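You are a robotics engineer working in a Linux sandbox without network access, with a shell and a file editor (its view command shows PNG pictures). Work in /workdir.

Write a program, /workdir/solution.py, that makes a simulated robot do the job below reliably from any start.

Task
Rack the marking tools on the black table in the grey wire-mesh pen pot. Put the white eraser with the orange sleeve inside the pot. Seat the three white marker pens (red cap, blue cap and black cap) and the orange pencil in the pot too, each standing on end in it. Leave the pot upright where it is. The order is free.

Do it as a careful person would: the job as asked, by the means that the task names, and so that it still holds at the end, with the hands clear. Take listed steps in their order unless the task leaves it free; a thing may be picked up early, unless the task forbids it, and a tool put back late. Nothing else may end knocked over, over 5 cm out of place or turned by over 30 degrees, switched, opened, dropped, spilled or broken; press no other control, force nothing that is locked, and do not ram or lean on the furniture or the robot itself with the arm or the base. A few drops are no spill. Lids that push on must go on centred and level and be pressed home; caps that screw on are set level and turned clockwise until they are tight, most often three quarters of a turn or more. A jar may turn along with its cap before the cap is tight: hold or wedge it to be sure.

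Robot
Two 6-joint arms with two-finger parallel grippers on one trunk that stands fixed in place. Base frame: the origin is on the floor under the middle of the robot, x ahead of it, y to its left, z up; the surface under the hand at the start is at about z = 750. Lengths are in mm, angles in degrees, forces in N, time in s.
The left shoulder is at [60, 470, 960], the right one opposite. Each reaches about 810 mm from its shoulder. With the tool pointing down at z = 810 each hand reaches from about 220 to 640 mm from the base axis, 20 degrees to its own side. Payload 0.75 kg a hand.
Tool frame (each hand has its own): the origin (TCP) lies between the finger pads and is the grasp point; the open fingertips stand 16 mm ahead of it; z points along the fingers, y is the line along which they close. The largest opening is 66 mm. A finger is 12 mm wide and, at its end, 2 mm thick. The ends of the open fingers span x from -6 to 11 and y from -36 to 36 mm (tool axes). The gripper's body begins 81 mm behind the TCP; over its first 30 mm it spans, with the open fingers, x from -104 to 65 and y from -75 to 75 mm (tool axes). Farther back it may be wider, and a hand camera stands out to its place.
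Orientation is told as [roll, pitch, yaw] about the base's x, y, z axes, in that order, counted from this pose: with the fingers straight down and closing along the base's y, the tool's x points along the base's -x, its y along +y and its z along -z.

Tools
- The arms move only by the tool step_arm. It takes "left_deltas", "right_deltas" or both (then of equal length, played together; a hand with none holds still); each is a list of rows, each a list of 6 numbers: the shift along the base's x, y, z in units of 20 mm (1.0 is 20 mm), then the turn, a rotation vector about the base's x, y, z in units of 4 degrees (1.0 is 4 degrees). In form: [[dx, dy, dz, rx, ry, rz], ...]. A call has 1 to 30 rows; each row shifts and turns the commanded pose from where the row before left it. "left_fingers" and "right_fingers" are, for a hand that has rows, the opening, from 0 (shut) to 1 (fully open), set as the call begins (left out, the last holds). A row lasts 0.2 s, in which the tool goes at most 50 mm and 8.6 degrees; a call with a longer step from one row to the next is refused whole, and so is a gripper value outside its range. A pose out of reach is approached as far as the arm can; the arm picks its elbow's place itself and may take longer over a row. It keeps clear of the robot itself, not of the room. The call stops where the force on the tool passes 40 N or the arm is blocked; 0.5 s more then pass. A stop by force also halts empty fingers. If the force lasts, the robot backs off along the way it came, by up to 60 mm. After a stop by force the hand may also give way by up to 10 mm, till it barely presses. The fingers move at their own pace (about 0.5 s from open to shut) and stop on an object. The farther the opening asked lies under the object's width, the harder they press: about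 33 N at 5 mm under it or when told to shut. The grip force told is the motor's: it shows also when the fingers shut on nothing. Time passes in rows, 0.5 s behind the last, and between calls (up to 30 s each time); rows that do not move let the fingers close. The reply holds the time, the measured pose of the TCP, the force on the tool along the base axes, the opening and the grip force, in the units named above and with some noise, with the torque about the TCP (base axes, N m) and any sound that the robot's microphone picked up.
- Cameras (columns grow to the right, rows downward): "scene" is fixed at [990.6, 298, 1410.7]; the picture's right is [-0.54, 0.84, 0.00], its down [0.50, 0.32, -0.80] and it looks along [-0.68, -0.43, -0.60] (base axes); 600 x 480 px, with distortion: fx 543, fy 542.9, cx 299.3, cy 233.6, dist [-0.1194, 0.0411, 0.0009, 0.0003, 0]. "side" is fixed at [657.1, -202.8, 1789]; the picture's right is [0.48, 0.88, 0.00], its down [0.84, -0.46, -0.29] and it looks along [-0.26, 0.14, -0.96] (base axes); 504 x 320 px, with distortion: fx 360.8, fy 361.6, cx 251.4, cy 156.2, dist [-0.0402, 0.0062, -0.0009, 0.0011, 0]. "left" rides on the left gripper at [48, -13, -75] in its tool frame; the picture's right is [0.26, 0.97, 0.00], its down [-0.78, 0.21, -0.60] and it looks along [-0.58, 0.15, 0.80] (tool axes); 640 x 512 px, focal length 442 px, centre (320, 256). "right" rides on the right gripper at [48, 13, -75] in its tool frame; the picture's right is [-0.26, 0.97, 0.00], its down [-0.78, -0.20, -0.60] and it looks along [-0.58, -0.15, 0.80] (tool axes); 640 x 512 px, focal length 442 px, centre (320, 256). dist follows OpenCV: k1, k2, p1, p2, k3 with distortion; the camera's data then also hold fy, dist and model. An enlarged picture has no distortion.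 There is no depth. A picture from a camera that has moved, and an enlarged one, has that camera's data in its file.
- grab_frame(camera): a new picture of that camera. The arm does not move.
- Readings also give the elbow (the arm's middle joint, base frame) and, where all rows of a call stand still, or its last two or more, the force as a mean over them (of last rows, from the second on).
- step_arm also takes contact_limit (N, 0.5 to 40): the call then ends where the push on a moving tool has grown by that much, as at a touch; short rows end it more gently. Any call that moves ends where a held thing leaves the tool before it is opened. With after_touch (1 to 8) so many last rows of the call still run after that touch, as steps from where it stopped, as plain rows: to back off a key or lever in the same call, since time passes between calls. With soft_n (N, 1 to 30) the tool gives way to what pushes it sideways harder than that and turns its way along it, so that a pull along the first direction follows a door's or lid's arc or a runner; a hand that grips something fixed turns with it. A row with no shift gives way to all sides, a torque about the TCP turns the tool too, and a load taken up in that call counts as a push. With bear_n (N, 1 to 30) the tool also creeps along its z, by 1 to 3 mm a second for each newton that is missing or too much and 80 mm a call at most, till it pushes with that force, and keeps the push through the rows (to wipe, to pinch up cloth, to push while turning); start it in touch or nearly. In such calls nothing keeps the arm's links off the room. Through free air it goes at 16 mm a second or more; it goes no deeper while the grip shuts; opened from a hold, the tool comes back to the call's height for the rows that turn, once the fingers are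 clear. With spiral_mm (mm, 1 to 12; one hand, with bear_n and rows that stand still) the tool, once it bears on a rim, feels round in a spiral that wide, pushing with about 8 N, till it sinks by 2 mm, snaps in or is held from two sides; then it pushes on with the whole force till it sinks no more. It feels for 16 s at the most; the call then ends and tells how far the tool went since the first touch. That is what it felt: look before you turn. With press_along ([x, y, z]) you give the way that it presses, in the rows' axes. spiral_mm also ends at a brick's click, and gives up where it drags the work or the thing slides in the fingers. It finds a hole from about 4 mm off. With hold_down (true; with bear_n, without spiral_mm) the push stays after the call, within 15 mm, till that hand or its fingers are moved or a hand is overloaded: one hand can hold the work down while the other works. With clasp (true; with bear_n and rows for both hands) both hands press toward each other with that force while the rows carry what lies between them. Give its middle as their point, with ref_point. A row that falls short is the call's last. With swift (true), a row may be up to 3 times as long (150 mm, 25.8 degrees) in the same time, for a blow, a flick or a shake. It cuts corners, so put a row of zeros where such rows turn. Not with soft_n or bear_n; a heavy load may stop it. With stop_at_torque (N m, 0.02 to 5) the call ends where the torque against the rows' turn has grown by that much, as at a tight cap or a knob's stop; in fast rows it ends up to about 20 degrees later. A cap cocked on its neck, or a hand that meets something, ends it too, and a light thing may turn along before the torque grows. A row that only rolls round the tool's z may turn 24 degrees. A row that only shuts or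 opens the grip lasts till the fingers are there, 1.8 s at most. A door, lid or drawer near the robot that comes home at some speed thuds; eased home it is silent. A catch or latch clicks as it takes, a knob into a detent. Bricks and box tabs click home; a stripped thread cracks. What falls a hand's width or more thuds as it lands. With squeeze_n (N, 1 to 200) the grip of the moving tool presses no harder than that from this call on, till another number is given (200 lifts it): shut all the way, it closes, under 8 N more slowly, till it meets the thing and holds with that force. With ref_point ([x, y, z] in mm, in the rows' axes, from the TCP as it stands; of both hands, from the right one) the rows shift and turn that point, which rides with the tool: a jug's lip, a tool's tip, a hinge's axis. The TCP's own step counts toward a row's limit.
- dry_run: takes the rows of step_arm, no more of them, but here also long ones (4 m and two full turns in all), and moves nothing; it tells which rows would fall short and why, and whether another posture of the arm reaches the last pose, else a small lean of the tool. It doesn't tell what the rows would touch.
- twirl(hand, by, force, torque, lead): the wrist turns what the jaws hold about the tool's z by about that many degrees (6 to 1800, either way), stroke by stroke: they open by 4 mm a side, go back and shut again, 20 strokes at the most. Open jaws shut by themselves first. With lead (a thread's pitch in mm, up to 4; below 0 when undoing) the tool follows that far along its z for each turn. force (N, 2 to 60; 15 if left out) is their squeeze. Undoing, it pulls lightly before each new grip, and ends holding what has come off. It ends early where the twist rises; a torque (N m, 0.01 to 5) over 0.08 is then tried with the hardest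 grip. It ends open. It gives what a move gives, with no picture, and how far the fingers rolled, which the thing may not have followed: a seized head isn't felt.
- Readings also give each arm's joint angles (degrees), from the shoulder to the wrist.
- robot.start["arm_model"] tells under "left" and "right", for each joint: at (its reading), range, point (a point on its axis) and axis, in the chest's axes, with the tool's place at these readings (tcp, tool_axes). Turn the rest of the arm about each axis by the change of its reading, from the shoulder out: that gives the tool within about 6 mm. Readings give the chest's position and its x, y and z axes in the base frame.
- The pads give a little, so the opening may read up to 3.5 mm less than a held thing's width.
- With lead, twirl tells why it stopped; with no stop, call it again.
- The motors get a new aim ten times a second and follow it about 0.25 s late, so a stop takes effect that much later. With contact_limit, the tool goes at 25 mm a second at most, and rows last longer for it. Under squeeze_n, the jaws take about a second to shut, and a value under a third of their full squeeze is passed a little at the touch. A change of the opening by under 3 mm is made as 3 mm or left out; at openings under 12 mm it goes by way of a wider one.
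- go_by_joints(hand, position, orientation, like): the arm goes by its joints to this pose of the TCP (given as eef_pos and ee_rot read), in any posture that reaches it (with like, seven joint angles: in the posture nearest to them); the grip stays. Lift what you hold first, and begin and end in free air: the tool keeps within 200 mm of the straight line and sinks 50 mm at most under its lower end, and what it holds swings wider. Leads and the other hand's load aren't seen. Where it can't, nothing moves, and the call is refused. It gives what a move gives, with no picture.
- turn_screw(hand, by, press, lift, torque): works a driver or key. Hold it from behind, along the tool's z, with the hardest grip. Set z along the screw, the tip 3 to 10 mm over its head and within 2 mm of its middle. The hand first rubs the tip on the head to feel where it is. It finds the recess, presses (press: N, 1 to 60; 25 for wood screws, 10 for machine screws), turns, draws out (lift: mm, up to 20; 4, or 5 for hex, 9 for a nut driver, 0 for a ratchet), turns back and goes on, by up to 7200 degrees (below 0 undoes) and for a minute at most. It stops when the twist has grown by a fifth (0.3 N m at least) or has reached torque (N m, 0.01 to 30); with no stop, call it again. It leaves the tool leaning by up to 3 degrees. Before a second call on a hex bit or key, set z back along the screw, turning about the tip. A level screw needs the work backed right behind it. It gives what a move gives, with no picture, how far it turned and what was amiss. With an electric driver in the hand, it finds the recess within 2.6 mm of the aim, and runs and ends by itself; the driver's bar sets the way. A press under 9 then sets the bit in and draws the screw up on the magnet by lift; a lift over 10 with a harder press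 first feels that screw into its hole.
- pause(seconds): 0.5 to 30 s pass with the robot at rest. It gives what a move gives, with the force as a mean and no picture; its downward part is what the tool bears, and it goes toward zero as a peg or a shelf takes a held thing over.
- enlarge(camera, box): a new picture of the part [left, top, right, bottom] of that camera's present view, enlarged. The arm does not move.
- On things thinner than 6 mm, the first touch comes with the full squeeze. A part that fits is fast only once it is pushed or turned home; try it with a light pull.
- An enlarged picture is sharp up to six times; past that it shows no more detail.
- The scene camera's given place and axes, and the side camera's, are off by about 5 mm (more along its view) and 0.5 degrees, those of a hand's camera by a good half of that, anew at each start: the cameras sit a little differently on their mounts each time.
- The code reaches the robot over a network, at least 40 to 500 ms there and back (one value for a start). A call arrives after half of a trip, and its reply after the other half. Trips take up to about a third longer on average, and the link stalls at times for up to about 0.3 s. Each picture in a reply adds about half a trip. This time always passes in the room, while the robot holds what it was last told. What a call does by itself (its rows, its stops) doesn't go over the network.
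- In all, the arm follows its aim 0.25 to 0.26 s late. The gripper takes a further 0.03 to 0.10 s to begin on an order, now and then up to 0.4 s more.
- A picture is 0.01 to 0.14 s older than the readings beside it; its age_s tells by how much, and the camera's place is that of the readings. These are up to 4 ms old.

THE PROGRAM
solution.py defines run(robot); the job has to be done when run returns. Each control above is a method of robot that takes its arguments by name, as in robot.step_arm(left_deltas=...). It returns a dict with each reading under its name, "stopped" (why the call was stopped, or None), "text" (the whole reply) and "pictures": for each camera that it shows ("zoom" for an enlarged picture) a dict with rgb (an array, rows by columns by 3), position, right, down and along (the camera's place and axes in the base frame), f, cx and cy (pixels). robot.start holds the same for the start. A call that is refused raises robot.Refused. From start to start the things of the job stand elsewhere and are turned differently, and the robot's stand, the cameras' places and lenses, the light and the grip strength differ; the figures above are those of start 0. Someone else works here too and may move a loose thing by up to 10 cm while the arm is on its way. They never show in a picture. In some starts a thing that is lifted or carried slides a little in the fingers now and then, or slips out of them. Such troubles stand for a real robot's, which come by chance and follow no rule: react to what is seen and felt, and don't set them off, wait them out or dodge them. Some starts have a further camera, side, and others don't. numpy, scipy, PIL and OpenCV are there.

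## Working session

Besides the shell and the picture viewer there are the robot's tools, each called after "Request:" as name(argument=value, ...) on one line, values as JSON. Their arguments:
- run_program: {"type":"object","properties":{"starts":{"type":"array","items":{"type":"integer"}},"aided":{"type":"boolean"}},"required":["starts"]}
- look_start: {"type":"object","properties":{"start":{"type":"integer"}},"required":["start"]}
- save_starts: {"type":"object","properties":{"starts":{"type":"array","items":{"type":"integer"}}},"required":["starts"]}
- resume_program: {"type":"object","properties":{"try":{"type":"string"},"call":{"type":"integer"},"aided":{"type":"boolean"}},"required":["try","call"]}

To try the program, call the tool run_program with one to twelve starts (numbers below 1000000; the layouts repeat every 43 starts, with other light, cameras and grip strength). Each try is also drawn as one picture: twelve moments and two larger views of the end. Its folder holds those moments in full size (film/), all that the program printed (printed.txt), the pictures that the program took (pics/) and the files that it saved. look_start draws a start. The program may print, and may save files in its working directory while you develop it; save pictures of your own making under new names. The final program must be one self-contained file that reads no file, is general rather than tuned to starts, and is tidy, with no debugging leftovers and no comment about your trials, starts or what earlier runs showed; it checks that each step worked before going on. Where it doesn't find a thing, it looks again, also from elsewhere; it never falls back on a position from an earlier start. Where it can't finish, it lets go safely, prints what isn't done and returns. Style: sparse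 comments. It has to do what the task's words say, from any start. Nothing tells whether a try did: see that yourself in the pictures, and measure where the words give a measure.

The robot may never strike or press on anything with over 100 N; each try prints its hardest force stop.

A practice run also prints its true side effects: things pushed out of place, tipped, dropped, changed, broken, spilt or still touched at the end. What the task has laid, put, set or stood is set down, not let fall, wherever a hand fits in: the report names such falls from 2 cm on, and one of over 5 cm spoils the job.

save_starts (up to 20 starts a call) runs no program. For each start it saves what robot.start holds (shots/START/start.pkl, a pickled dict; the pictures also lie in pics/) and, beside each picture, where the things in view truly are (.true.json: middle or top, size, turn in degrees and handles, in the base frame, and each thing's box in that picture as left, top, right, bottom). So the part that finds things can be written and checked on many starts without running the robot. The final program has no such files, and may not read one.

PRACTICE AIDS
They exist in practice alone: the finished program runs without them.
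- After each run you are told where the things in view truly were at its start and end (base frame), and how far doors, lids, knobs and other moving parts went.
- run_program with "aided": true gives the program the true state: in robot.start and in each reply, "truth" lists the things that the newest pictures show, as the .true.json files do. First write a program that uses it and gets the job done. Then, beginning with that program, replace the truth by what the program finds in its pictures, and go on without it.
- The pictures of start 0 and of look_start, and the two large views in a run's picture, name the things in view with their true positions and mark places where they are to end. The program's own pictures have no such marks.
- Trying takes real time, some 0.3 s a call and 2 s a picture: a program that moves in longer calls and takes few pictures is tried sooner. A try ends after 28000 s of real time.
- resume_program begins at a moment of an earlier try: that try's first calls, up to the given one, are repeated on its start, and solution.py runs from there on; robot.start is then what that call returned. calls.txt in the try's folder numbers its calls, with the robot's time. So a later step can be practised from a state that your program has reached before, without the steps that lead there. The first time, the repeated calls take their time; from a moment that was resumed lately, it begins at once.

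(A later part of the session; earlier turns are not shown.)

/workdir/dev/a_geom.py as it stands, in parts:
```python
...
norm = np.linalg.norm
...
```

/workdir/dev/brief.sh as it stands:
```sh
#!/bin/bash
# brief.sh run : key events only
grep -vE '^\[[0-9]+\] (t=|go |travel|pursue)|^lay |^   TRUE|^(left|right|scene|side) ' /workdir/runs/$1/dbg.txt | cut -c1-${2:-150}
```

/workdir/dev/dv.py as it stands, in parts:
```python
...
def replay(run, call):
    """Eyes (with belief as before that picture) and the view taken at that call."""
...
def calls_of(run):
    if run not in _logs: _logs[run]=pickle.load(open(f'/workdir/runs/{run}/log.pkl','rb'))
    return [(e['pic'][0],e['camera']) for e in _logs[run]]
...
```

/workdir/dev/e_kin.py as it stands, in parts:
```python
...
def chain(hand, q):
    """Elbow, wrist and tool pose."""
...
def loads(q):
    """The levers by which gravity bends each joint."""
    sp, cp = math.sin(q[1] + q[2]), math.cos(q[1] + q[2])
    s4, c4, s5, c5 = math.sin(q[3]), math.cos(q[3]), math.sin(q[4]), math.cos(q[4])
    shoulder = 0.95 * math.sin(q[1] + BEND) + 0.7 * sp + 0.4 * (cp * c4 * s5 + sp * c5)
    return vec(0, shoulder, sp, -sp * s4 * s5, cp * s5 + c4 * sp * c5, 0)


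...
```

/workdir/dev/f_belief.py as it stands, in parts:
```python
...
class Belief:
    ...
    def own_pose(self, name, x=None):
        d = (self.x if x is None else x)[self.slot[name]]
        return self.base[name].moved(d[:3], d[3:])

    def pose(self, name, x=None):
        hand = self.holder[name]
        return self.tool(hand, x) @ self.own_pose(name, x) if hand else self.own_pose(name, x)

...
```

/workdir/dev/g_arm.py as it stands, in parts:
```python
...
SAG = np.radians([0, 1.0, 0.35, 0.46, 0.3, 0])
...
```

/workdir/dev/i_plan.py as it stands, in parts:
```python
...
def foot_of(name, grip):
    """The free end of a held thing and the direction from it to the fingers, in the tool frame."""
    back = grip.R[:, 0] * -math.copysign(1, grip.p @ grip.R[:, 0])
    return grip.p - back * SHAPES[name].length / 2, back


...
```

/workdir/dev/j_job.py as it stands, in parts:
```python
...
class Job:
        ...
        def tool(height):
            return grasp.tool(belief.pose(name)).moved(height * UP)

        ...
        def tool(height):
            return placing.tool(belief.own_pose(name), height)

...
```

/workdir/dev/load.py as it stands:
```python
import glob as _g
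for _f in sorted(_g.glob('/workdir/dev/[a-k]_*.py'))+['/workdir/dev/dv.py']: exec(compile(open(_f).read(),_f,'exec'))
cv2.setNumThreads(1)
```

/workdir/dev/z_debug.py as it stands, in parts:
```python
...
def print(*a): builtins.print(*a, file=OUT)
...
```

View /tmp/a.jpg

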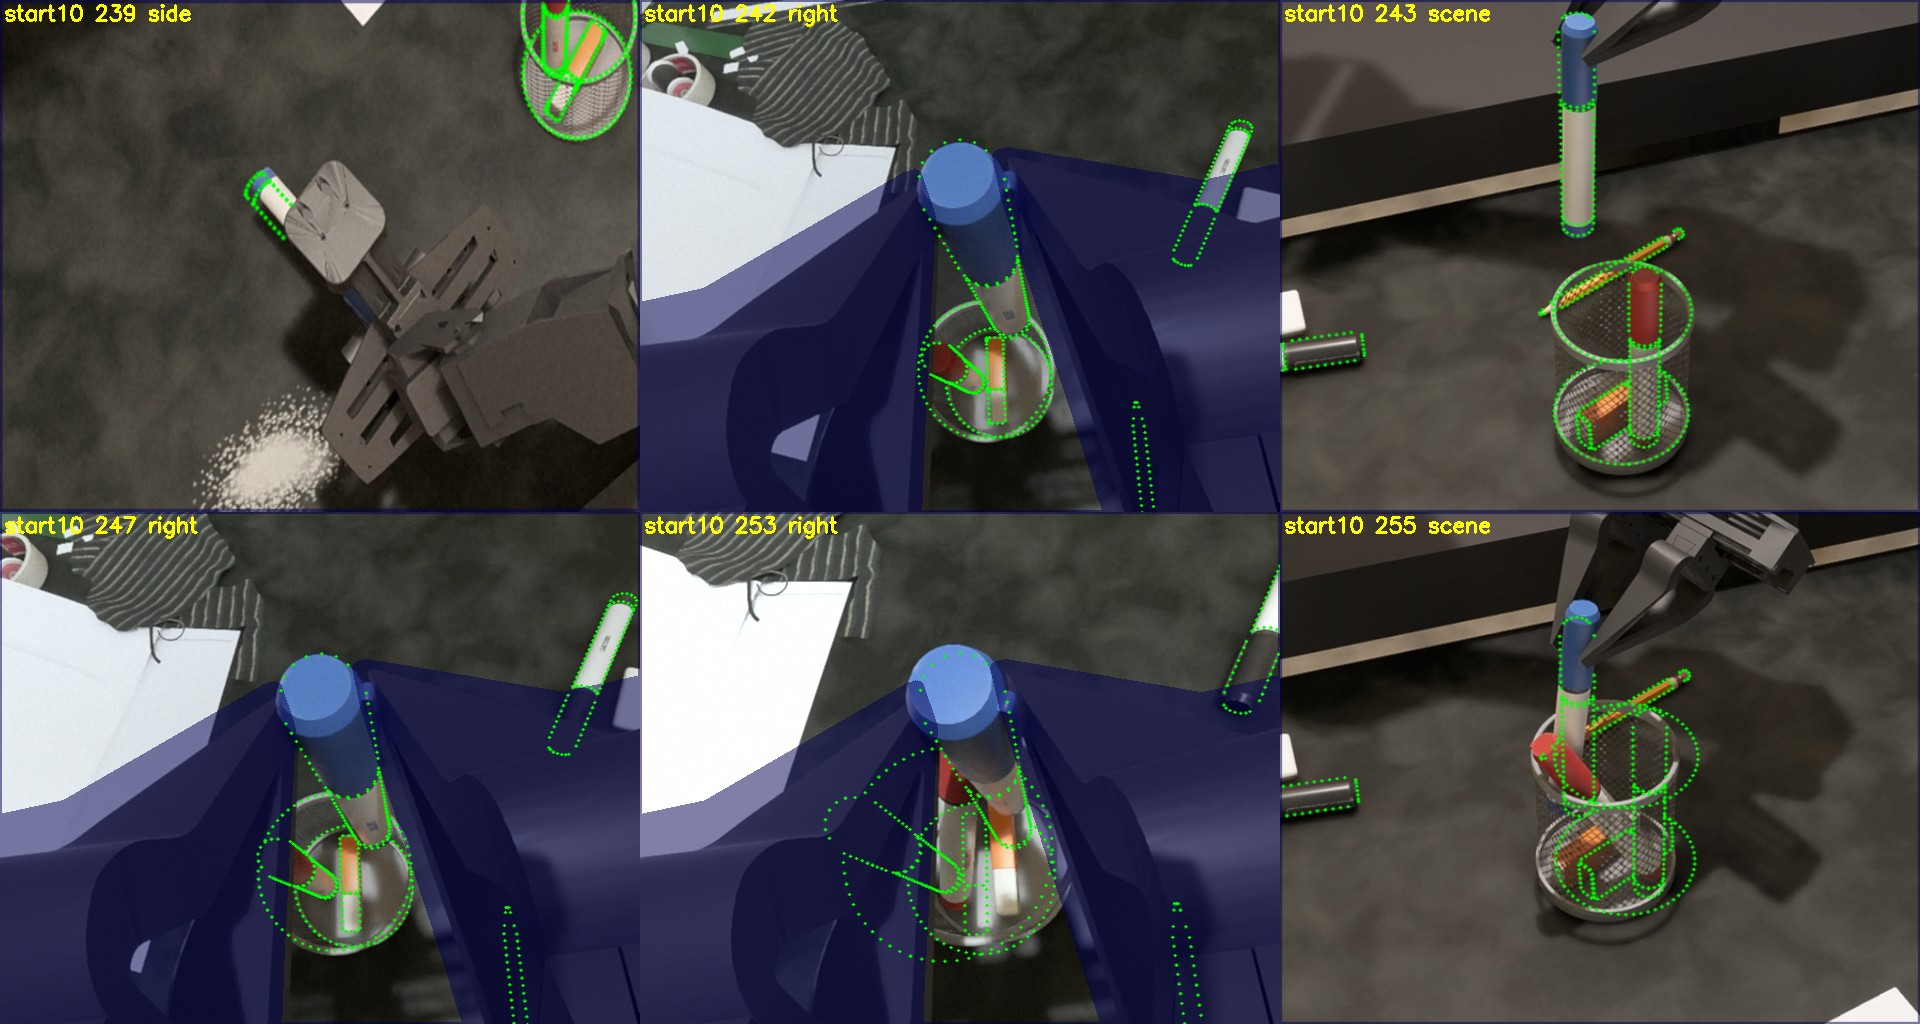

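```bash
cd /workdir/dev && cat > t31.py <<'E'
exec(open('load.py').read())
run=sys.argv[1]; c0,c1=int(sys.argv[2]),int(sys.argv[3])
M=pickle.load(open(f'/workdir/runs/{run}/moves.pkl','rb'))
c=max(c for c,_ in calls_of(run) if c<=c0); E,v=replay(run,c); B=E.belief
pot=B.pose('pot').p
for n,hand,cmd,q,stop,held,F in M:
    if c0<=n<=c1:
        T=B.tool(hand,q=q); s=''
        if held and B.holder.get(held): s=f'foot {T(foot_of(held,B.own_pose(held))[0])-pot}'
        print(n,hand,len(cmd),'tool',T.p,s,'q',np.degrees(q),'cmd-q',np.array2string(np.degrees(cmd[-1]-q+SAG*loads(q)),precision=2),F,stop and stop[:30])
print([ (t['name'],t['centre'],t['yaw'],t['tilt']) for t in v.truth if 'pen' in t['name']], pot)
E
python3 t31.py 012_start10 243 258; grep -n -A12 "^lower pot" ../runs/012_start0/dbg.txt | grep -v ': $' | sed -n '1,60p' | cut -c1-200
```

```text
245 right 3 tool [ 381.9 -205.7 1017.8] foot [-14.4 -19.7 145.1] q [ 58.8  25.   80.4 -46.1 105.  -61.1] cmd-q [-0.17 -0.1   0.66  0.14 -0.44  0.37] [5.2, 10.4, 2.5] None
246 right 5 tool [ 381.8 -206.7  989.8] foot [-14.  -19.6 117. ] q [ 58.8  26.2  83.8 -45.2 101.4 -57.2] cmd-q [-0.07  1.08  0.48  0.07 -0.26  0.41] [2.4, 4.1, 5.8] None
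248 right 5 tool [ 383.5 -205.4  970.1] foot [ -9.1 -19.2  97.5] q [ 59.1  27.8  85.8 -46.1  99.  -53.9] cmd-q [-0.    2.2   0.93  1.49 -1.07  1.16] [3.6, 8.5, 20.6] None
249 right 5 tool [ 383.2 -205.7  963.4] foot [ -9.4 -19.2  90.9] q [ 59.1  28.3  86.3 -45.8  98.5 -53. ] cmd-q [-0.26  2.52  0.95  2.38 -1.26  1.06] [-0.2, 0.8, 22.5] None
250 right 4 tool [ 377.2 -204.7  940.6] foot [-23.8 -18.2  67.7] q [ 58.9  30.3  86.6 -42.7  97.4 -53.6] cmd-q [-0.21  0.94  0.65  0.19 -0.42  0.47] [2.0, 4.0, 5.2] None
251 right 10 tool [ 381.  -205.3  955.9] foot [-14.2 -19.1  83.2] q [ 59.   29.3  85.9 -44.6  98.7 -52.9] cmd-q [ 0.13 -1.44 -0.05 -0.37 -0.26  0.34] [0.3, -1.5, -8.9] None
252 right 6 tool [ 381.1 -206.3  922.5] foot [-13.5 -19.7  49.8] q [ 59.   31.9  88.5 -44.4  94.8 -49. ] cmd-q [-0.22  1.    0.12  0.29 -0.26  0.15] [0.8, 2.9, 5.3] None
257 right 7 tool [ 386.4 -206.6  889.7] foot [-12.9  -6.7  16.9] q [ 57.3  32.1  91.5 -41.4  86.2 -47.2] cmd-q [-0.4   1.6   0.69  1.66 -1.1   0.66] [5.8, 13.0, 18.3] None
258 right 4 tool [ 386.3 -207.1  888.3] foot [-13.6  -5.9  15.6] q [ 57.1  32.   91.5 -40.8  85.8 -47.1] cmd-q [-0.32  2.17  0.84  2.43 -1.5   0.97] [2.7, 6.0, 22.7] None
[('pen pot', [401.0, -195.0, 799.0], -89.0, 0), ('marker pen', [417.0, -188.0, 821.0], -42.0, 90), ('marker pen', [386.0, -216.0, 973.0], 86.0, 91), ('marker pen', [292.0, -402.0, 759.0], 83.0, 0), ('orange pencil', [280.0, -162.0, 753.0], -69.0, 0)] [ 400.9 -193.1  749.4]
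138:lower pot cost 1.2 foot [3.8 6.5 0.4] top [ 3.8  6.5 62.4] az 59
139-[107] go [ 492. -134.  936.] miss 1.0 off [-0.7  0.2  0.6] w 10.4 F [1.9, 1.8, 5.1]
140-[108] t=225 right: blu[-3.5 -3.1 -0. ] m0.87; era[-3.  -1.7 -1.9] az-58 el90 (T yaw162 tilt90 z868) m0.48; pot[-3.5 -1.6 -0.4] m0.45
141-[110] go [ 492. -134.  936.] miss 1.3 off [-0.1 -1.1 -0.1] w 10.4 F [-10.0, -7.7, -5.2]
142-[111] t=228 right: blu[-3.5 -3.1  0. ] m0.85; era[-3.8 -1.2 -1.7] az147 el90 (T yaw-70 tilt90 z869) m0.49; pot[-3.5 -1.6 -0.4] m0.43
143-[112] go [ 495. -130.  904.] miss 0.6 off [-0.1  0.2  1. ] w 10.4 F [2.0, 1.4, 5.9]
144-[113] go [ 497. -126.  869.] miss 1.2 off [-1.  -0.   0.7] w 10.4 F [2.6, 1.1, 5.0]
145-[114] t=233 right: blu[-3.4 -3.1  0. ] m0.79; era[-4.  -0.9 -1.6] az-10 el90 (T yaw-142 tilt90 z801) m0.48; pot[-3.4 -1.6 -0.4] m0.42
146-[115] go [ 499. -122.  836.] miss 1.8 off [-0.5 -1.5 -0.6] w 10.4 F [-2.5, -2.6, 3.7]
147-[116] go [ 500. -120.  823.] miss 1.6 off [0.8 1.3 0.3] w 10.4 F [-11.2, -11.5, 3.1]
148-[117] grip 17 -> 17.4 tool [ 501.7 -118.3  823.4] lowest 806.3
149-[118] go [ 500. -121.  848.] miss 2.7 off [ 0.   0.  -4.4] w 17.4 F [-1.4, 1.1, -6.7]
150-[119] go [ 492. -135.  944.] miss 0.7 off [0.1 0.6 0.6] w 17.4 F [1.5, 1.2, -8.3]
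--
235:lower pot cost 1.4 foot [-12.5  20.    0.6] top [-12.5  20.  135.6] az -75
236-[201] go [ 483.  -97. 1022.] miss 1.2 off [ 0.7 -0.4  0.4] w 15.5 F [2.1, -1.3, -7.2]
237-[202] go [483. -97. 992.] miss 1.5 off [-0.3  0.4 -2. ] w 15.5 F [-5.2, 4.6, -7.1]
238-[203] t=424 left: bla[-4.3 -0.3  0.1] m0.77; blu[-3.3 -3.2 -0.1] m0.82; red[-3.2 -2.6  0.6] az-80 el90 (T yaw11 tilt90 z865) m0.57
239-[205] go [483. -97. 960.] miss 8.7 off [-1.7 -2.6 12.1] w 15.5 F [-6.3, 4.9, 7.0]
240-something is in the way of the red marker
241-!!!!! RECOVER 205
242-[207] go [ 483.  -97. 1030.] miss 3.4 off [-0.4  1.7  4.9] w 15.5 F [-23.4, 24.5, -8.3]
243-===== red marker
244-[209] pursue n=316 score 0.58 red[-3.1 -2.6  0. ] az-91 el87 (T yaw82 tilt90 z908) moved [-0.3  3.   0.1] 3deg le:0.66/0.5 sc:0.74/0.8 si:0.36/0.8
245-[209] t=435 left: bla[-4.3 -0.2  0.1] m0.67; blu[-3.3 -3.1 -0.1] m0.81; red[-3.  -2.7  0.3] az-90 el87 (T yaw82 tilt90 z908) m0.66
246-[210] t=435 scene: bla[-4.4 -0.1  0.1] m0.79; blu[-3.2 -3.1 -0.1] m0.85; pen[-2.6 -1.5  0.6] m0.83; pot[-2.5 -3.3 -0.6] m0.34; red[-3.  -2.6  0. ] az-91 el87 (T yaw82 tilt90 z908) m0.72
247-[211] t=435 side: pen[-2.6 -1.5  0.6] m0.58; pot[-2.4 -3.2 -0.6] m0.20; red[-3.  -2.6  0. ] az-92 el87 (T yaw82 tilt90 z908) m0.36
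--
253:lower pot cost 2.4 foot [-20.   -2.5   0.6] top [-20.   -2.5 135.6] az -45
254-[219] go [ 472. -122. 1021.] miss 1.2 off [ 1.1  0.3 -0.4] w 15.5 F [4.0, -9.0, 5.3]
255-[220] go [ 472. -122.  991.] miss 1.8 off [-1.4 -0.6  1.5] w 15.5 F [3.7, -6.4, 6.1]
256-[221] t=466 left: bla[-4.4  0.2  0.1] m0.68; pen[-2.6 -1.5  0.7] m0.89; red[-2.1 -2.8 -0.2] az177 el90 (T yaw36 tilt91 z866) m0.64
257-[222] go [ 472. -122.  959.] miss 1.5 off [-0.8  0.4 -1.8] w 15.5 F [0.6, -4.8, 6.7]
258-[226] go [ 472. -122.  924.] miss 0.3 off [0.3 0.1 0. ] w 15.5 F [-1.9, 1.2, -7.7]
259-[227] t=474 left: bla[-4.3  0.3  0.1] m0.76; red[-2.2 -2.3  2.4] az116 el90 (T yaw59 tilt91 z795) m0.53
260-[230] go [ 472. -122.  891.] miss 1.6 off [-0.9  0.1 -1.2] w 15.5 F [-11.2, 24.0, 3.2]
261-[231] go [ 472. -122.  878.] miss 3.2 off [-1.3  0.1  4.8] w 15.5 F [-2.3, 5.0, 7.8]
262-[232] grip 26 -> 26.5 tool [ 470.8 -121.5  874.9] lowest 863.0
263-[233] go [ 471. -121.  900.] miss 3.7 off [-0.7  1.  -5.7] w 26.5 F [0.3, 0.8, -9.0]
264-[234] go [ 472. -122. 1029.] miss 1.3 off [ 0.2 -0.3 -2. ] w 26.5 F [-12.9, 22.1, -6.8]
265-[236] travel left [-55.  34.  70.   3.  46.  -6.] err 0.3
--
299:lower pot cost 0.0 foot [22.5 -5.   0.6] top [ 22.5  -5.  135.6] az 75
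300-[270] go [ 518. -138. 1022.] miss 0.7 off [ 0.6 -0.2  0. ] w 18.7 F [1.1, 1.5, 6.2]
301-[271] go [ 518. -138.  992.] miss 1.7 off [-0.4  0.3 -0.2] w 18.7 F [0.9, -0.1, 5.9]
302-[272] t=566 right: blu[-5.  -1.2 -0.8] az-118 el90 (T yaw-95 tilt90 z865) m0.51; pot[-2.9 -1.9 -0.6] m0.17
303-[273] go [ 518. -138.  960.] miss 1.9 off [0.1 0.6 1. ] w 18.7 F [0.7, 1.5, 5.6]
304-[276] go [ 518. -138.  925.] miss 1.3 off [-0.1  1.   0.5] w 18.7 F [-1.5, -0.9, -7.7]
305-[277] t=574 right: blu[-4.8 -0.8 -0.5] az-105 el90 (T yaw-83 tilt90 z800) m0.58
306-[279] go [ 518. -138.  892.] miss 1.4 off [ 0.7 -0.8 -1.5] w 16.8 F [0.3, -1.6, -6.7]
307-[280] go [ 518. -138.  879.] miss 0.9 off [-0.   0.5  1.2] w 16.8 F [2.6, -0.1, 5.5]
308-[281] grip 26 -> 26.8 tool [ 517.5 -137.6  880.3] lowest 867.7
309-[282] go [ 517. -138.  905.] miss 2.8 off [-1.   0.5 -4.2] w 26.8 F [5.4, 1.0, -7.3]
310-[283] go [ 518. -138. 1030.] miss 1.8 off [ 0.2 -0.1 -3. ] w 26.8 F [0.7, 0.8, -8.6]
311-[285] travel right [39. 12. 95. -1. 56.  3.] err 0.6
--
379:lower pot cost 0.0 foot [ -7.5 -20.    0.6] top [ -7.5 -20.  135.6] az 105
380-[340] go [ 492. -153. 1023.] miss 1.4 off [ 0.7 -0.6 -1.8] w 15.5 F [-2.0, -0.6, -7.4]
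381-[342] go [ 492. -153.  993.] miss 0.7 off [-0.2  0.5 -0.8] w 15.5 F [-9.2, -1.3, -5.2]
382-[343] t=690 right: bla[-3.1 -1.4 -1.2] az-63 el90 (T yaw92 tilt91 z866) m0.53
```

```bash
cd /workdir/dev && for i in 1 8 9 11 12 13; do echo "######## $i"; ./brief.sh 012_start$i 130 | grep -v "grip\|touch\|jump" | cut -c1-130; done
```

```text
######## 1
===== eraser
plan right cost 3.2 stand slant 48 tool [ 549. -139.  767.] az 82 cpu 18
lower stand cost 3.2 foot [480. -30. 750.] top [480. -30. 812.] az 15
===== eraser
plan left cost 2.7 pot slant -23 tool [478. -25. 819.] az -75 cpu 28
[88] STOP stopped in row 4 (left hand): the force on the tool passed its limit at 40 N (the readings are from after the stop); the
[89] STOP stopped in row 5 (left hand): the force on the tool passed its limit at 40 N (the readings are from after the stop); the
[90] STOP stopped in row 8 (left hand): the force on the tool passed its limit at 40 N (the readings are from after the stop); the
[91] STOP stopped in row 7 (left hand): the force on the tool passed its limit at 40 N (the readings are from after the stop); the
the left arm stopped: stopped in row 7 (left hand): the force on the tool passed its limit at 40 N (the readings are from after th
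!!!!! RECOVER 91
===== eraser
lower pot cost 1.9 foot [18.2 10.5  6.3] top [18.2 10.5 68.3] az 29
===== red marker
plan left cost 0.1 lay slant -102 tool [562. 202. 767.] az 12 cpu 37
lower lay cost 0.1 foot [522.7 275.2 759. ] top [557.3 144.8 759. ] az -75
===== red marker
plan left cost 0.1 pot slant 50 tool [524. 266. 767.] az -75 cpu 40
lower pot cost 0.0 foot [ 17.5 -15.    0.5] top [ 17.5 -15.  135.5] az -106
===== blue marker
plan left cost 0.0 pot slant 50 tool [427. 333. 767.] az -128 cpu 51
lower pot cost 0.0 foot [ -5.  -22.5   0.5] top [ -5.  -22.5 135.5] az 0
===== black marker
plan right cost 0.6 pot slant 58 tool [ 408. -204.  768.] az -179 cpu 60
lower pot cost 0.1 foot [-20.   10.    0.5] top [-20.   10.  135.5] az 30
===== pencil
plan left cost 0.5 pot slant 50 tool [267.  33. 767.] az -109 cpu 68
lower pot cost 0.3 foot [-5.  15.   0.6] top [ -5.   32.8 127.3] az -76
strays []
cpu 91 calls 345 pictures 115 attempts {'eraser': 3, 'pencil': 1, 'red marker': 2, 'blue marker': 1, 'black marker': 1}
######## 8
===== eraser
plan left cost 2.5 stand slant 48 tool [497. -13. 767.] az -26 cpu 21
lower stand cost 2.0 foot [420. -30. 750.] top [420. -30. 812.] az -121
===== eraser
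plan left cost 1.6 pot slant -16 tool [419. -29. 819.] az -30 cpu 31
lower pot cost 2.1 foot [ 9.5 11.7  6.2] top [ 9.5 11.7 68.2] az 45
===== red marker
plan left cost 0.0 pot slant 50 tool [604. 425. 767.] az -85 cpu 37
[110] STOP stopped in row 6 (left hand): the held thing left the tool; the commanded pose is now the measured one
[110] TEXT ['stopped in row 6 (left hand): the held thing left the tool; the commanded pose is now the measured one']
the left arm stopped: stopped in row 6 (left hand): the held thing left the tool; the commanded pose is now the measured one
!!!!! RECOVER 110
===== red marker
plan left cost 0.0 pot slant 50 tool [599. 427. 767.] az -85 cpu 42
lower pot cost 0.0 foot [22.5 -5.   0.3] top [ 22.5  -5.  135.3] az -120
===== blue marker
plan left cost 2.4 lay slant -78 tool [267. 354. 766.] az -58 cpu 51
[172] STOP stopped in row 1 (left hand): the force on the tool passed its limit at 40 N (the readings are from after the stop); th
lower lay cost 2.0 foot [391.1  86.9 759. ] top [508.9 153.1 759. ] az 29
===== blue marker
plan left cost 0.5 pot slant 66 tool [405.  93. 768.] az 29 cpu 55
[211] STOP stopped in row 14 (left hand): the held thing left the tool; the commanded pose is now the measured one
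[211] TEXT ['stopped in row 14 (left hand): the held thing left the tool; the commanded pose is now the measured one']
the left arm stopped: stopped in row 14 (left hand): the held thing left the tool; the commanded pose is now the measured one
!!!!! RECOVER 211
===== blue marker
plan left cost 0.4 pot slant 50 tool [375.  97. 767.] az 17 cpu 62
[231] STOP stopped in row 1 (left hand): the held thing left the tool; the commanded pose is now the measured one
[231] TEXT ['stopped in row 1 (left hand): the held thing left the tool; the commanded pose is now the measured one']
the left arm stopped: stopped in row 1 (left hand): the held thing left the tool; the commanded pose is now the measured one
!!!!! RECOVER 231
===== blue marker
plan left cost 0.0 pot slant 50 tool [375.  99. 767.] az 19 cpu 67
lower pot cost 0.0 foot [  5.  -22.5   0.4] top [  5.  -22.5 135.4] az 30
===== black marker
plan left cost 0.0 pot slant 50 tool [405.  42. 767.] az 18 cpu 73
lower pot cost 0.0 foot [-15.   15.    0.4] top [-15.   15.  135.4] az -120
===== pencil
plan left cost 0.9 pot slant 58 tool [303. 166. 768.] az 41 cpu 79
lower pot cost 0.6 foot [-15.   -2.5   0.5] top [-32.8  -2.5 127.3] az 0
strays []
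cpu 97 calls 368 pictures 118 attempts {'eraser': 2, 'pencil': 1, 'red marker': 2, 'blue marker': 4, 'black marker': 1}
######## 9
===== eraser
plan left cost 1.4 lay slant -102 tool [582. 158. 767.] az -9 cpu 12
lower lay cost 1.2 foot [509.  119.7 756. ] top [571.  120.3 756. ] az -0
===== eraser
plan left cost 1.6 stand slant 48 tool [512. 119. 767.] az 0 cpu 18
lower stand cost 1.5 foot [540. 120. 750.] top [540. 120. 812.] az -0
===== eraser
plan left cost 1.5 pot slant -16 tool [540. 122. 819.] az -90 cpu 23
lower pot cost 1.6 foot [  3.1 -11.6   3.4] top [  3.1 -11.6  65.4] az -77
===== red marker
plan left cost 1.2 lay slant -102 tool [604. 396. 767.] az -14 cpu 29
lower lay cost 1.2 foot [444.8 137.3 759. ] top [575.2 102.7 759. ] az -15
===== red marker
plan left cost 0.4 pot slant 66 tool [457. 135. 768.] az -15 cpu 33
the red marker isn't where it was
!!!!! RECOVER 157
===== red marker
plan left cost 1.1 pot slant 66 tool [534. 127. 768.] az -15 cpu 34
lower pot cost 0.0 foot [22.5 -7.5  0.5] top [ 22.5  -7.5 135.5] az -105
===== blue marker
plan left cost 0.0 pot slant 50 tool [398. 420. 767.] az -98 cpu 42
lower pot cost 0.0 foot [20.  12.5  0.5] top [ 20.   12.5 135.5] az -90
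===== black marker
plan left cost 3.4 pot slant 66 tool [349. -23. 768.] az -75 cpu 49
lower pot cost 0.0 foot [-20.    7.5   0.4] top [-20.    7.5 135.4] az -90
===== pencil
plan left cost 0.4 pot slant 43 tool [304.  91. 767.] az -139 cpu 54
[293] STOP stopped in row 1 (left hand): the force on the tool passed its limit at 40 N (the readings are from after the stop); th
lower pot cost 0.1 foot [-2.5 15.   0.4] top [ -2.5  32.8 127.1] az -117
strays []
cpu 76 calls 341 pictures 126 attempts {'eraser': 3, 'pencil': 1, 'red marker': 3, 'blue marker': 1, 'black marker': 1}
######## 11
===== eraser
plan right cost 1.3 stand slant 48 tool [ 381. -323.  767.] az -51 cpu 19
lower stand cost 1.2 foot [ 390. -330.  750.] top [ 390. -330.  812.] az -165
===== eraser
plan right cost 1.0 pot slant -8 tool [ 388. -331.  819.] az 105 cpu 29
lower pot cost 1.4 foot [-3.9  2.2  0.4] top [-3.9  2.3 62.4] az 146
===== red marker
plan left cost 0.4 pot slant 66 tool [437.  94. 768.] az -16 cpu 35
the red marker isn't where it was
!!!!! RECOVER 114
===== red marker
plan left cost 0.3 pot slant 66 tool [436.  95. 768.] az -16 cpu 38
plan left cost 0.4 pot slant 66 tool [469. 149. 768.] az -13 cpu 39
lower pot cost 0.0 foot [ 20.  -12.5   0.5] top [ 20.  -12.5 135.5] az -90
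===== blue marker
plan left cost 0.2 pot slant 50 tool [323.  -1. 767.] az -101 cpu 49
lower pot cost 0.1 foot [15.  17.5  0.5] top [ 15.   17.5 135.5] az -90
===== black marker
plan right cost 0.0 pot slant 50 tool [ 462. -422.  767.] az 88 cpu 57
lower pot cost 0.0 foot [-10.  -20.    0.6] top [-10.  -20.  135.6] az -46
===== pencil
plan right cost 0.4 pot slant 66 tool [260. -86. 768.] az 141 cpu 63
lower pot cost 0.0 foot [-7.5 20.   0.5] top [-25.3  20.  127.3] az -42
strays []
cpu 85 calls 306 pictures 117 attempts {'eraser': 2, 'pencil': 1, 'red marker': 2, 'blue marker': 1, 'black marker': 1}
######## 12
===== eraser
plan left cost 2.1 lay slant -114 tool [535.  44. 771.] az 5 cpu 17
lower lay cost 1.2 foot [540.2  59.  756. ] top [539.8 121.  756. ] az -91
===== eraser
plan left cost 1.6 stand slant 48 tool [542. 116. 767.] az -90 cpu 24
lower stand cost 1.6 foot [540.  90. 750.] top [540.  90. 812.] az -104
===== eraser
plan left cost 1.5 pot slant -16 tool [541.  90. 819.] az -15 cpu 29
lower pot cost 1.0 foot [  3.1 -11.6   0.2] top [  3.1 -11.6  62.2] az -74
===== red marker
plan left cost 1.0 pot slant 43 tool [506. 352. 767.] az -31 cpu 35
lower pot cost 0.0 foot [22.5  2.5  0.3] top [ 22.5   2.5 135.3] az -137
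===== blue marker
plan left cost 0.1 pot slant 50 tool [362. 415. 767.] az -119 cpu 45
lower pot cost 0.0 foot [-15.  -17.5   0.5] top [-15.  -17.5 135.5] az -15
===== black marker
plan right cost 0.2 pot slant 50 tool [375. -71. 767.] az 8 cpu 53
lower pot cost 0.2 foot [-17.5  10.    0.4] top [-17.5  10.  135.4] az 90
===== pencil
plan left cost 1.6 lay slant -102 tool [275. 142. 767.] az 170 cpu 64
plan left cost 1.1 lay slant -114 tool [250. 148. 768.] az 168 cpu 67
plan left cost 1.0 lay slant -102 tool [263. 145. 767.] az 169 cpu 70
lower lay cost 0.8 foot [404.8 285.7 753.6] top [315.2 194.3 753.6] az -135
===== pencil
plan left cost 0.4 pot slant 43 tool [391. 277. 767.] az -135 cpu 76
lower pot cost 0.6 foot [ 2.5 15.   0.5] top [  2.5  32.8 127.3] az -90
strays ['black marker']
===== black marker
plan left cost 1.3 pot slant 50 tool [300. 180. 767.] az -69 cpu 104
the black marker isn't where it was
!!!!! RECOVER 403
===== black marker
strays []
cpu 126 calls 413 pictures 140 attempts {'eraser': 3, 'pencil': 2, 'red marker': 1, 'blue marker': 1, 'black marker': 3}
######## 13
===== eraser
plan left cost 1.9 lay slant -102 tool [584. 157. 771.] az 44 cpu 16
lower lay cost 1.3 foot [570.1 211.  756. ] top [569.9 149.  756. ] az -89
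===== eraser
plan left cost 1.5 stand slant 48 tool [568. 206. 767.] az -90 cpu 23
lower stand cost 1.5 foot [570. 180. 750.] top [570. 180. 812.] az -60
===== eraser
plan left cost 1.3 pot slant -8 tool [569. 180. 819.] az 30 cpu 31
lower pot cost 2.2 foot [4.3 1.2 0.2] top [ 4.3  1.2 62.2] az 14
===== red marker
plan left cost 0.3 lay slant -102 tool [600. 311. 767.] az -19 cpu 37
lower lay cost 0.3 foot [570.3 142.5 759. ] top [569.7 277.5 759. ] az -90
===== red marker
plan left cost 0.0 pot slant 50 tool [570. 269. 767.] az -90 cpu 40
lower pot cost 0.0 foot [ 15.  -17.5   0.3] top [ 15.  -17.5 135.3] az -119
===== blue marker
plan left cost 0.4 lay slant -90 tool [396. 281. 766.] az -19 cpu 50
lower lay cost 0.2 foot [324.7 252.8 759. ] top [455.3 287.2 759. ] az -165
===== blue marker
plan left cost 0.2 pot slant 58 tool [334. 257. 768.] az 15 cpu 53
lower pot cost 0.0 foot [-10.  -20.    0.2] top [-10.  -20.  135.2] az -14
===== black marker
plan right cost 2.2 pot slant 58 tool [ 359. -104.  768.] az 171 cpu 61
lower pot cost 2.8 foot [-2.5 22.5  0.3] top [-26.8   8.5 132.4] az 17
===== pencil
plan left cost 0.4 lay slant -102 tool [310.  56. 767.] az -53 cpu 72
lower lay cost 1.0 foot [358.2  16.6 753.6] top [481.8 -16.6 753.6] az -16
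===== pencil
plan left cost 0.0 pot slant 50 tool [366.  15. 767.] az -15 cpu 77
lower pot cost 0.0 foot [12.5 17.5  0.4] top [  3.6  32.9 127.1] az -129
strays []
cpu 97 calls 441 pictures 148 attempts {'eraser': 3, 'pencil': 2, 'red marker': 2, 'blue marker': 2, 'black marker': 1}
```

```bash
cd /workdir/dev && python3 t31.py 012_start1 84 100 | cut -c1-250; awk '/^\[151\]/,/^\[162\]/' ../runs/012_start9/dbg.txt | grep -v ': $'| cut -c1-200; echo; awk '/^\[106\]/,/^\[122\]/' ../runs/012_start11/dbg.txt | grep -v ': $'| cut -c1-200; echo; awk '/^strays/,0' ../runs/012_start12/dbg.txt | grep -v ': $'| cut -c1-200 | head -30
```

```text
84 left 8 tool [481.1 -25.9 882.5]  q [-47.   58.2  32.4  -9.2  69.3  28.7] cmd-q [ 0.09 -1.88  0.7  -0.1  -0.52 -0.13] [23.5, -24.9, -2.0] None
88 left 12 tool [483.  -23.3 901.6]  q [-46.7  55.7  34.   -9.3  68.9  29.3] cmd-q [ 13.37 -30.93  48.88 -10.1   -6.42  33.01] [-18.2, 19.2, -0.5] stopped in row 4 (left hand): 
89 left 16 tool [486.9 -22.6 932.2]  q [-46.3  53.1  33.8  -9.8  69.1  30.3] cmd-q [ 12.97 -28.37  49.06  -9.69  -6.59  32.04] [-25.3, 25.9, -5.8] stopped in row 5 (left hand): 
90 left 24 tool [489.6 -16.4 967.5]  q [-45.6  48.9  35.8 -10.2  68.6  32. ] cmd-q [ 12.29 -24.22  47.08  -9.22  -6.09  30.39] [-23.3, 25.4, -7.2] stopped in row 8 (left hand): 
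91 left 36 tool [491.7 -17.2 982.2]  q [-45.5  48.6  34.  -10.6  69.4  32.1] cmd-q [ 12.11 -23.92  48.88  -8.89  -6.84  30.25] [-5.1, 5.9, -1.5] stopped in row 7 (left hand): 
92 left 4 tool [491.6 -17.4 982.3]  q [-45.5  48.6  34.  -10.5  69.3  32.1] cmd-q [ 0.04  1.72  0.33  0.02  0.18 -0.03] [-7.8, 8.4, -2.7] None
93 right 4 tool [ 271.5 -493.6 1083.7]  q [ -7.9 -27.2 111.9  -0.   94.5  -7.9] cmd-q [-0.04  0.36 -0.23  0.18  0.21  0.29] [1.4, -0.6, 0.9] None
97 left 22 tool [417.7  96.5 963. ]  q [-56.1  33.   63.9  27.1  82.3 -91.4] cmd-q [ 0.69  0.84  3.   -1.35 -3.16 -0.57] [-3.7, 7.0, 1.1] None
98 left 1 tool [417.3  97.3 947.5]  q [-55.7  33.1  66.5  26.2  79.4 -92. ] cmd-q [ 0.28  0.79  0.4  -0.43 -0.24  0.02] None jump
[('pen pot', [450.0, 112.0, 799.0], -90.0, 0), ('marker pen', [561.0, 199.0, 759.0], 13.0, 0), ('marker pen', [395.0, 285.0, 759.0], 52.0, 0), ('marker pen', [356.0, -208.0, 759.0], 1.0, 0), ('orange pencil', [255.0, -13.0, 753.0], 71.0, 0)] [446.8 1
[151] t=327 left: red[-1.6 -4.1 -0. ] az165 el0 (T yaw165 tilt18 z748) m0.82
[152] travel left [-46.  31.  96.  25.  33. -43.] err 0.5
[153] go [457. 135. 828.] miss 2.4 off [-0.6  1.7 -2.5] w 33.6 F [-8.7, 9.8, 3.7]
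[154] t=333 left: red[-1.6 -4.2 -0. ] az165 el0 (T yaw165 tilt18 z748) m0.80
[155] go [457. 135. 786.] miss 1.8 off [-0.7  1.5  0.2] w 33.6 F [2.2, -4.3, 5.5]
lay red marker [585.9 112.7 759. ]
[157] t=336 scene: pot[-1.7 -3.4 -0.6] m0.60; red[-1.1 -2.3 -0. ] az165 el0 (T yaw164 tilt18 z748) m0.90
the red marker isn't where it was
!!!!! RECOVER 157
[159] go [457. 135. 828.] miss 2.8 off [-1.6  1.1 -3.2] w 33.6 F [-0.9, 3.2, -9.7]
===== red marker
plan left cost 1.1 pot slant 66 tool [534. 127. 768.] az -15 cpu 34
[161] travel left [-39.  40.  61.   8.  69. -22.] err 0.6
[162] t=347 left: red[-1.2 -3.  -0.1] az165 el0 (T yaw164 tilt18 z748) m0.82

[106] t=229 left: blu[-1.7 -2.  -0. ] m0.89; pen[-0.6 -1.7  0.7] m0.92; pot[-0.1 -1.4 -0.5] m0.55; red[-1.1 -1.1  0.1] m0.97
[108] travel left [-49.  30.  80.   8.  62. -34.] err 0.3
[109] t=240 left: red[-0.9 -1.   0.1] m0.86
[110] travel left [-50.  33.  92.  24.  37. -50.] err 0.3
[111] go [436.  95. 828.] miss 0.2 off [ 0.  -0.1 -0.3] w 33.9 F [-9.6, 13.4, 1.4]
the red marker isn't where it was
!!!!! RECOVER 114
[116] go [436.  95. 828.] miss 0.5 off [-0.1  0.1 -0.8] w 33.9 F [7.5, -10.4, -4.5]
===== red marker
plan left cost 0.3 pot slant 66 tool [436.  95. 768.] az -16 cpu 38
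[118] travel left [-49.  30.  80.   8.  62. -34.] err 0.2
lay red marker [521.9 136.4 759.8]
[119] t=250 left: red[-1.5 -2.7 -1. ] az-13 el0 (T yaw-14 tilt90 z749) m0.93
plan left cost 0.4 pot slant 66 tool [469. 149. 768.] az -13 cpu 39
[120] travel left [-41.  27.  84.   7.  60. -30.] err 0.4
[121] t=253 left: red[-1.2 -2.5 -1. ] az-13 el0 (T yaw-14 tilt90 z749) m0.95
[122] travel left [-43.  31.  96.  23.  34. -44.] err 0.5

strays ['black marker']
===== black marker
[399] t=764 scene: pot[-3.4 -2.5 -0.5] m0.26
lay black marker [320.2 124.6 759. ]
[399] t=764 scene: bla[-60.3   7.5 -62. ] az111 el0 (T yaw93 tilt90 z754) m0.37
plan left cost 1.3 pot slant 50 tool [300. 180. 767.] az -69 cpu 104
[400] travel left [-47.   3. 120.  -5.  46.  24.] err 0.9
[401] t=790 left: pot[-3.4 -2.6 -0.5] m0.54
[402] travel left [-71.  -1. 112.  10.  64. -66.] err 0.6
[403] t=796 left: pot[-3.5 -2.6 -0.5] m0.61
the black marker isn't where it was
!!!!! RECOVER 403
===== black marker
[406] travel left [  8. -26. 111.   0.  95.   8.] err 0.6
[407] t=805 scene: pot[-3.5 -2.6 -0.5] m0.27
[408] travel left [-47.   1. 110.  -0.  53.  -1.] err 0.8
[409] t=816 left: pot[-3.5 -2.6 -0.5] m0.65
[410] t=816 scene: pot[-3.5 -2.6 -0.5] m0.60
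[411] t=816 side: pot[-3.5 -2.6 -0.5] m0.53
[409] pursue n=1 score 0.42 era[-4.1 -1.6 -2.4] az-70 el88 (T yaw38 tilt90 z754) moved [-0.1  0.3 -0.1] 1deg le:-0.05/0.2 sc:0.44/1.0 si:0.55/0.7
[409] pursue n=1 score 0.70 red[-3.  -3.8  0.3] az89 el90 (T yaw-133 tilt90 z754) moved [-0.1 -0.1  0. ] 0deg le:0.61/0.8 sc:0.76/1.0 si:0.73/0.8
[409] pursue n=1 score 0.50 blu[-3.3 -4.4  1.1] az121 el89 (T yaw-16 tilt90 z754) moved [-0.  -0.1  0. ] 0deg le:0.50/0.7 sc:0.56/1.0 si:0.45/1.0
[409] pursue n=1 score 0.62 pen[-3.4 -3.5  0.8] az90 el81 (T yaw90 tilt99 z754) moved [-0.   0.1  0.1] 0deg le:0.40/1.0 sc:0.60/0.5 si:0.85/0.6
[409] pursue n=1 score 0.48 bla[-4.9 -2.1  0.4] az18 el89 (T yaw93 tilt90 z754) moved [-0.   2.8 -0.5] 1deg le:0.53/1.0 sc:0.37/0.4 si:0.51/1.0
[409] pursue n=473 score 0.48 bla[-4.9 -2.1  0.4] az18 el89 (T yaw93 tilt90 z754) moved [-0.   2.8 -0.5] 1deg le:0.53/1.0 sc:0.37/0.4 si:0.51/1.0
   TRUE eraser [  7. -15. -14.] yaw 38.0 tilt 90 [754.0, 816.0]
   TRUE pen pot [398.0, 105.0, 799.0] yaw -178.0 tilt 0 [750.0, 848.0]
   TRUE marker pen [22.  4. 22.] yaw -133.0 tilt 90 [754.0, 889.0]
   TRUE marker pen [-15. -15.  22.] yaw -16.0 tilt 90 [754.0, 889.0]
   TRUE marker pen [-17.  13.  22.] yaw 93.0 tilt 90 [754.0, 889.0]
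```

```bash
cd /workdir/dev && cat > t32.py <<'E'
exec(open('load.py').read())
R=[]
for f in glob.glob('/workdir/runs/01[12]_start*/moves.pkl'):
    for n,hand,cmd,q,stop,held,F in pickle.load(open(f,'rb')):
        if F is not None: R.append((math.degrees(q[2]),norm(F),bool(stop and 'force' in stop),len(cmd),chain(hand,q)[2].p[2],math.degrees(q[4]),F[2]))
R=np.array(R)
for a,b in ((25,36),(36,42),(42,48),(48,55),(55,65),(65,80),(80,100),(100,130),(130,170)):
    k=(R[:,0]>=a)&(R[:,0]<b)&(R[:,4]>790)
    if k.any(): print(a,b,k.sum(),np.percentile(R[k,1],[50,90,99,100]),'stops',R[k,2].sum(),'Fz',np.percentile(R[k,6],[0,1,50,99,100]))
print(R[R[:,2]>0])
E
python3 t32.py
```

```text
25 36 13 [28.9 35.1 36.5 36.7] stops 4.0 Fz [-8.4 -8.4 -2.7  0.4  0.5]
36 42 25 [11.2 27.1 32.8 32.9] stops 0.0 Fz [-8.8 -8.3 -1.9  7.   7.1]
42 48 57 [21.8 32.2 34.8 34.9] stops 0.0 Fz [-11.1 -11.    0.4   7.9   8.2]
48 55 248 [11.5 28.  33.  33.6] stops 0.0 Fz [-10.6  -9.7  -0.2   7.6   8.3]
55 65 453 [10.8 25.1 28.9 30.6] stops 0.0 Fz [-10.7  -9.5   0.7   7.   10.1]
65 80 782 [ 9.1 21.5 25.6 27.8] stops 0.0 Fz [-10.1  -9.9   2.    7.3   9.5]
80 100 654 [ 9.2 17.5 21.6 24.3] stops 0.0 Fz [-10.6 -10.1   1.2   9.8  24.1]
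100 130 771 [ 9.7 15.2 17.8 19.4] stops 0.0 Fz [-11.7 -10.7   0.9   8.2  12.1]
130 170 99 [10.3 13.8 16.8 17.1] stops 0.0 Fz [-12.7 -12.6   0.3   7.5   8.3]
[[136.4   1.5   1.    4.  768.7  33.1   1. ]
 [114.1   1.5   1.    4.  768.7  38.4  -1.5]
 [110.4   1.2   1.    4.  772.5  55.2   0.8]
 [144.9   7.2   1.    6.  773.5  41.    7. ]
 [ 98.1   7.5   1.    4.  770.8  35.   -0.7]
 [132.8   2.2   1.    4.  769.1  39.7  -1.2]
 [ 93.8   1.7   1.    4.  763.7  40.9  -1.1]
 [139.6   7.    1.    4.  767.1  28.5   0.5]
 [112.6   4.4   1.    4.  771.7  72.7   0.4]
 [122.6   1.5   1.    4.  769.4  48.    0.9]
 [132.5   4.1   1.    4.  771.   45.3   1.2]
 [102.6   3.9   1.    4.  772.9  59.7  -1.1]
 [132.3   0.7   1.    4.  766.4  33.8   0.6]
 [136.5   3.5   1.    4.  766.7  34.9  -1.4]
 [ 93.9   5.8   1.    4.  759.   63.8   0.8]
 [121.9   2.    1.    4.  770.5  47.1   0.3]
 [143.1   6.9   1.    7.  769.4  43.9   6.4]
 [ 34.   26.5   1.   12.  898.4  68.9  -0.5]
 [ 33.8  36.7   1.   16.  928.9  69.1  -5.8]
 [ 35.8  35.2   1.   24.  964.2  68.6  -7.2]
 [ 34.    7.9   1.   36.  978.9  69.4  -1.5]
 [134.8   4.3   1.    4.  767.2  29.3   0.1]
 [114.8   3.6   1.    4.  769.9  21.8   2.6]
 [126.    4.2   1.    4.  769.5  56.3  -0.9]
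 [137.6   3.5   1.    4.  766.   37.3   0. ]]
```

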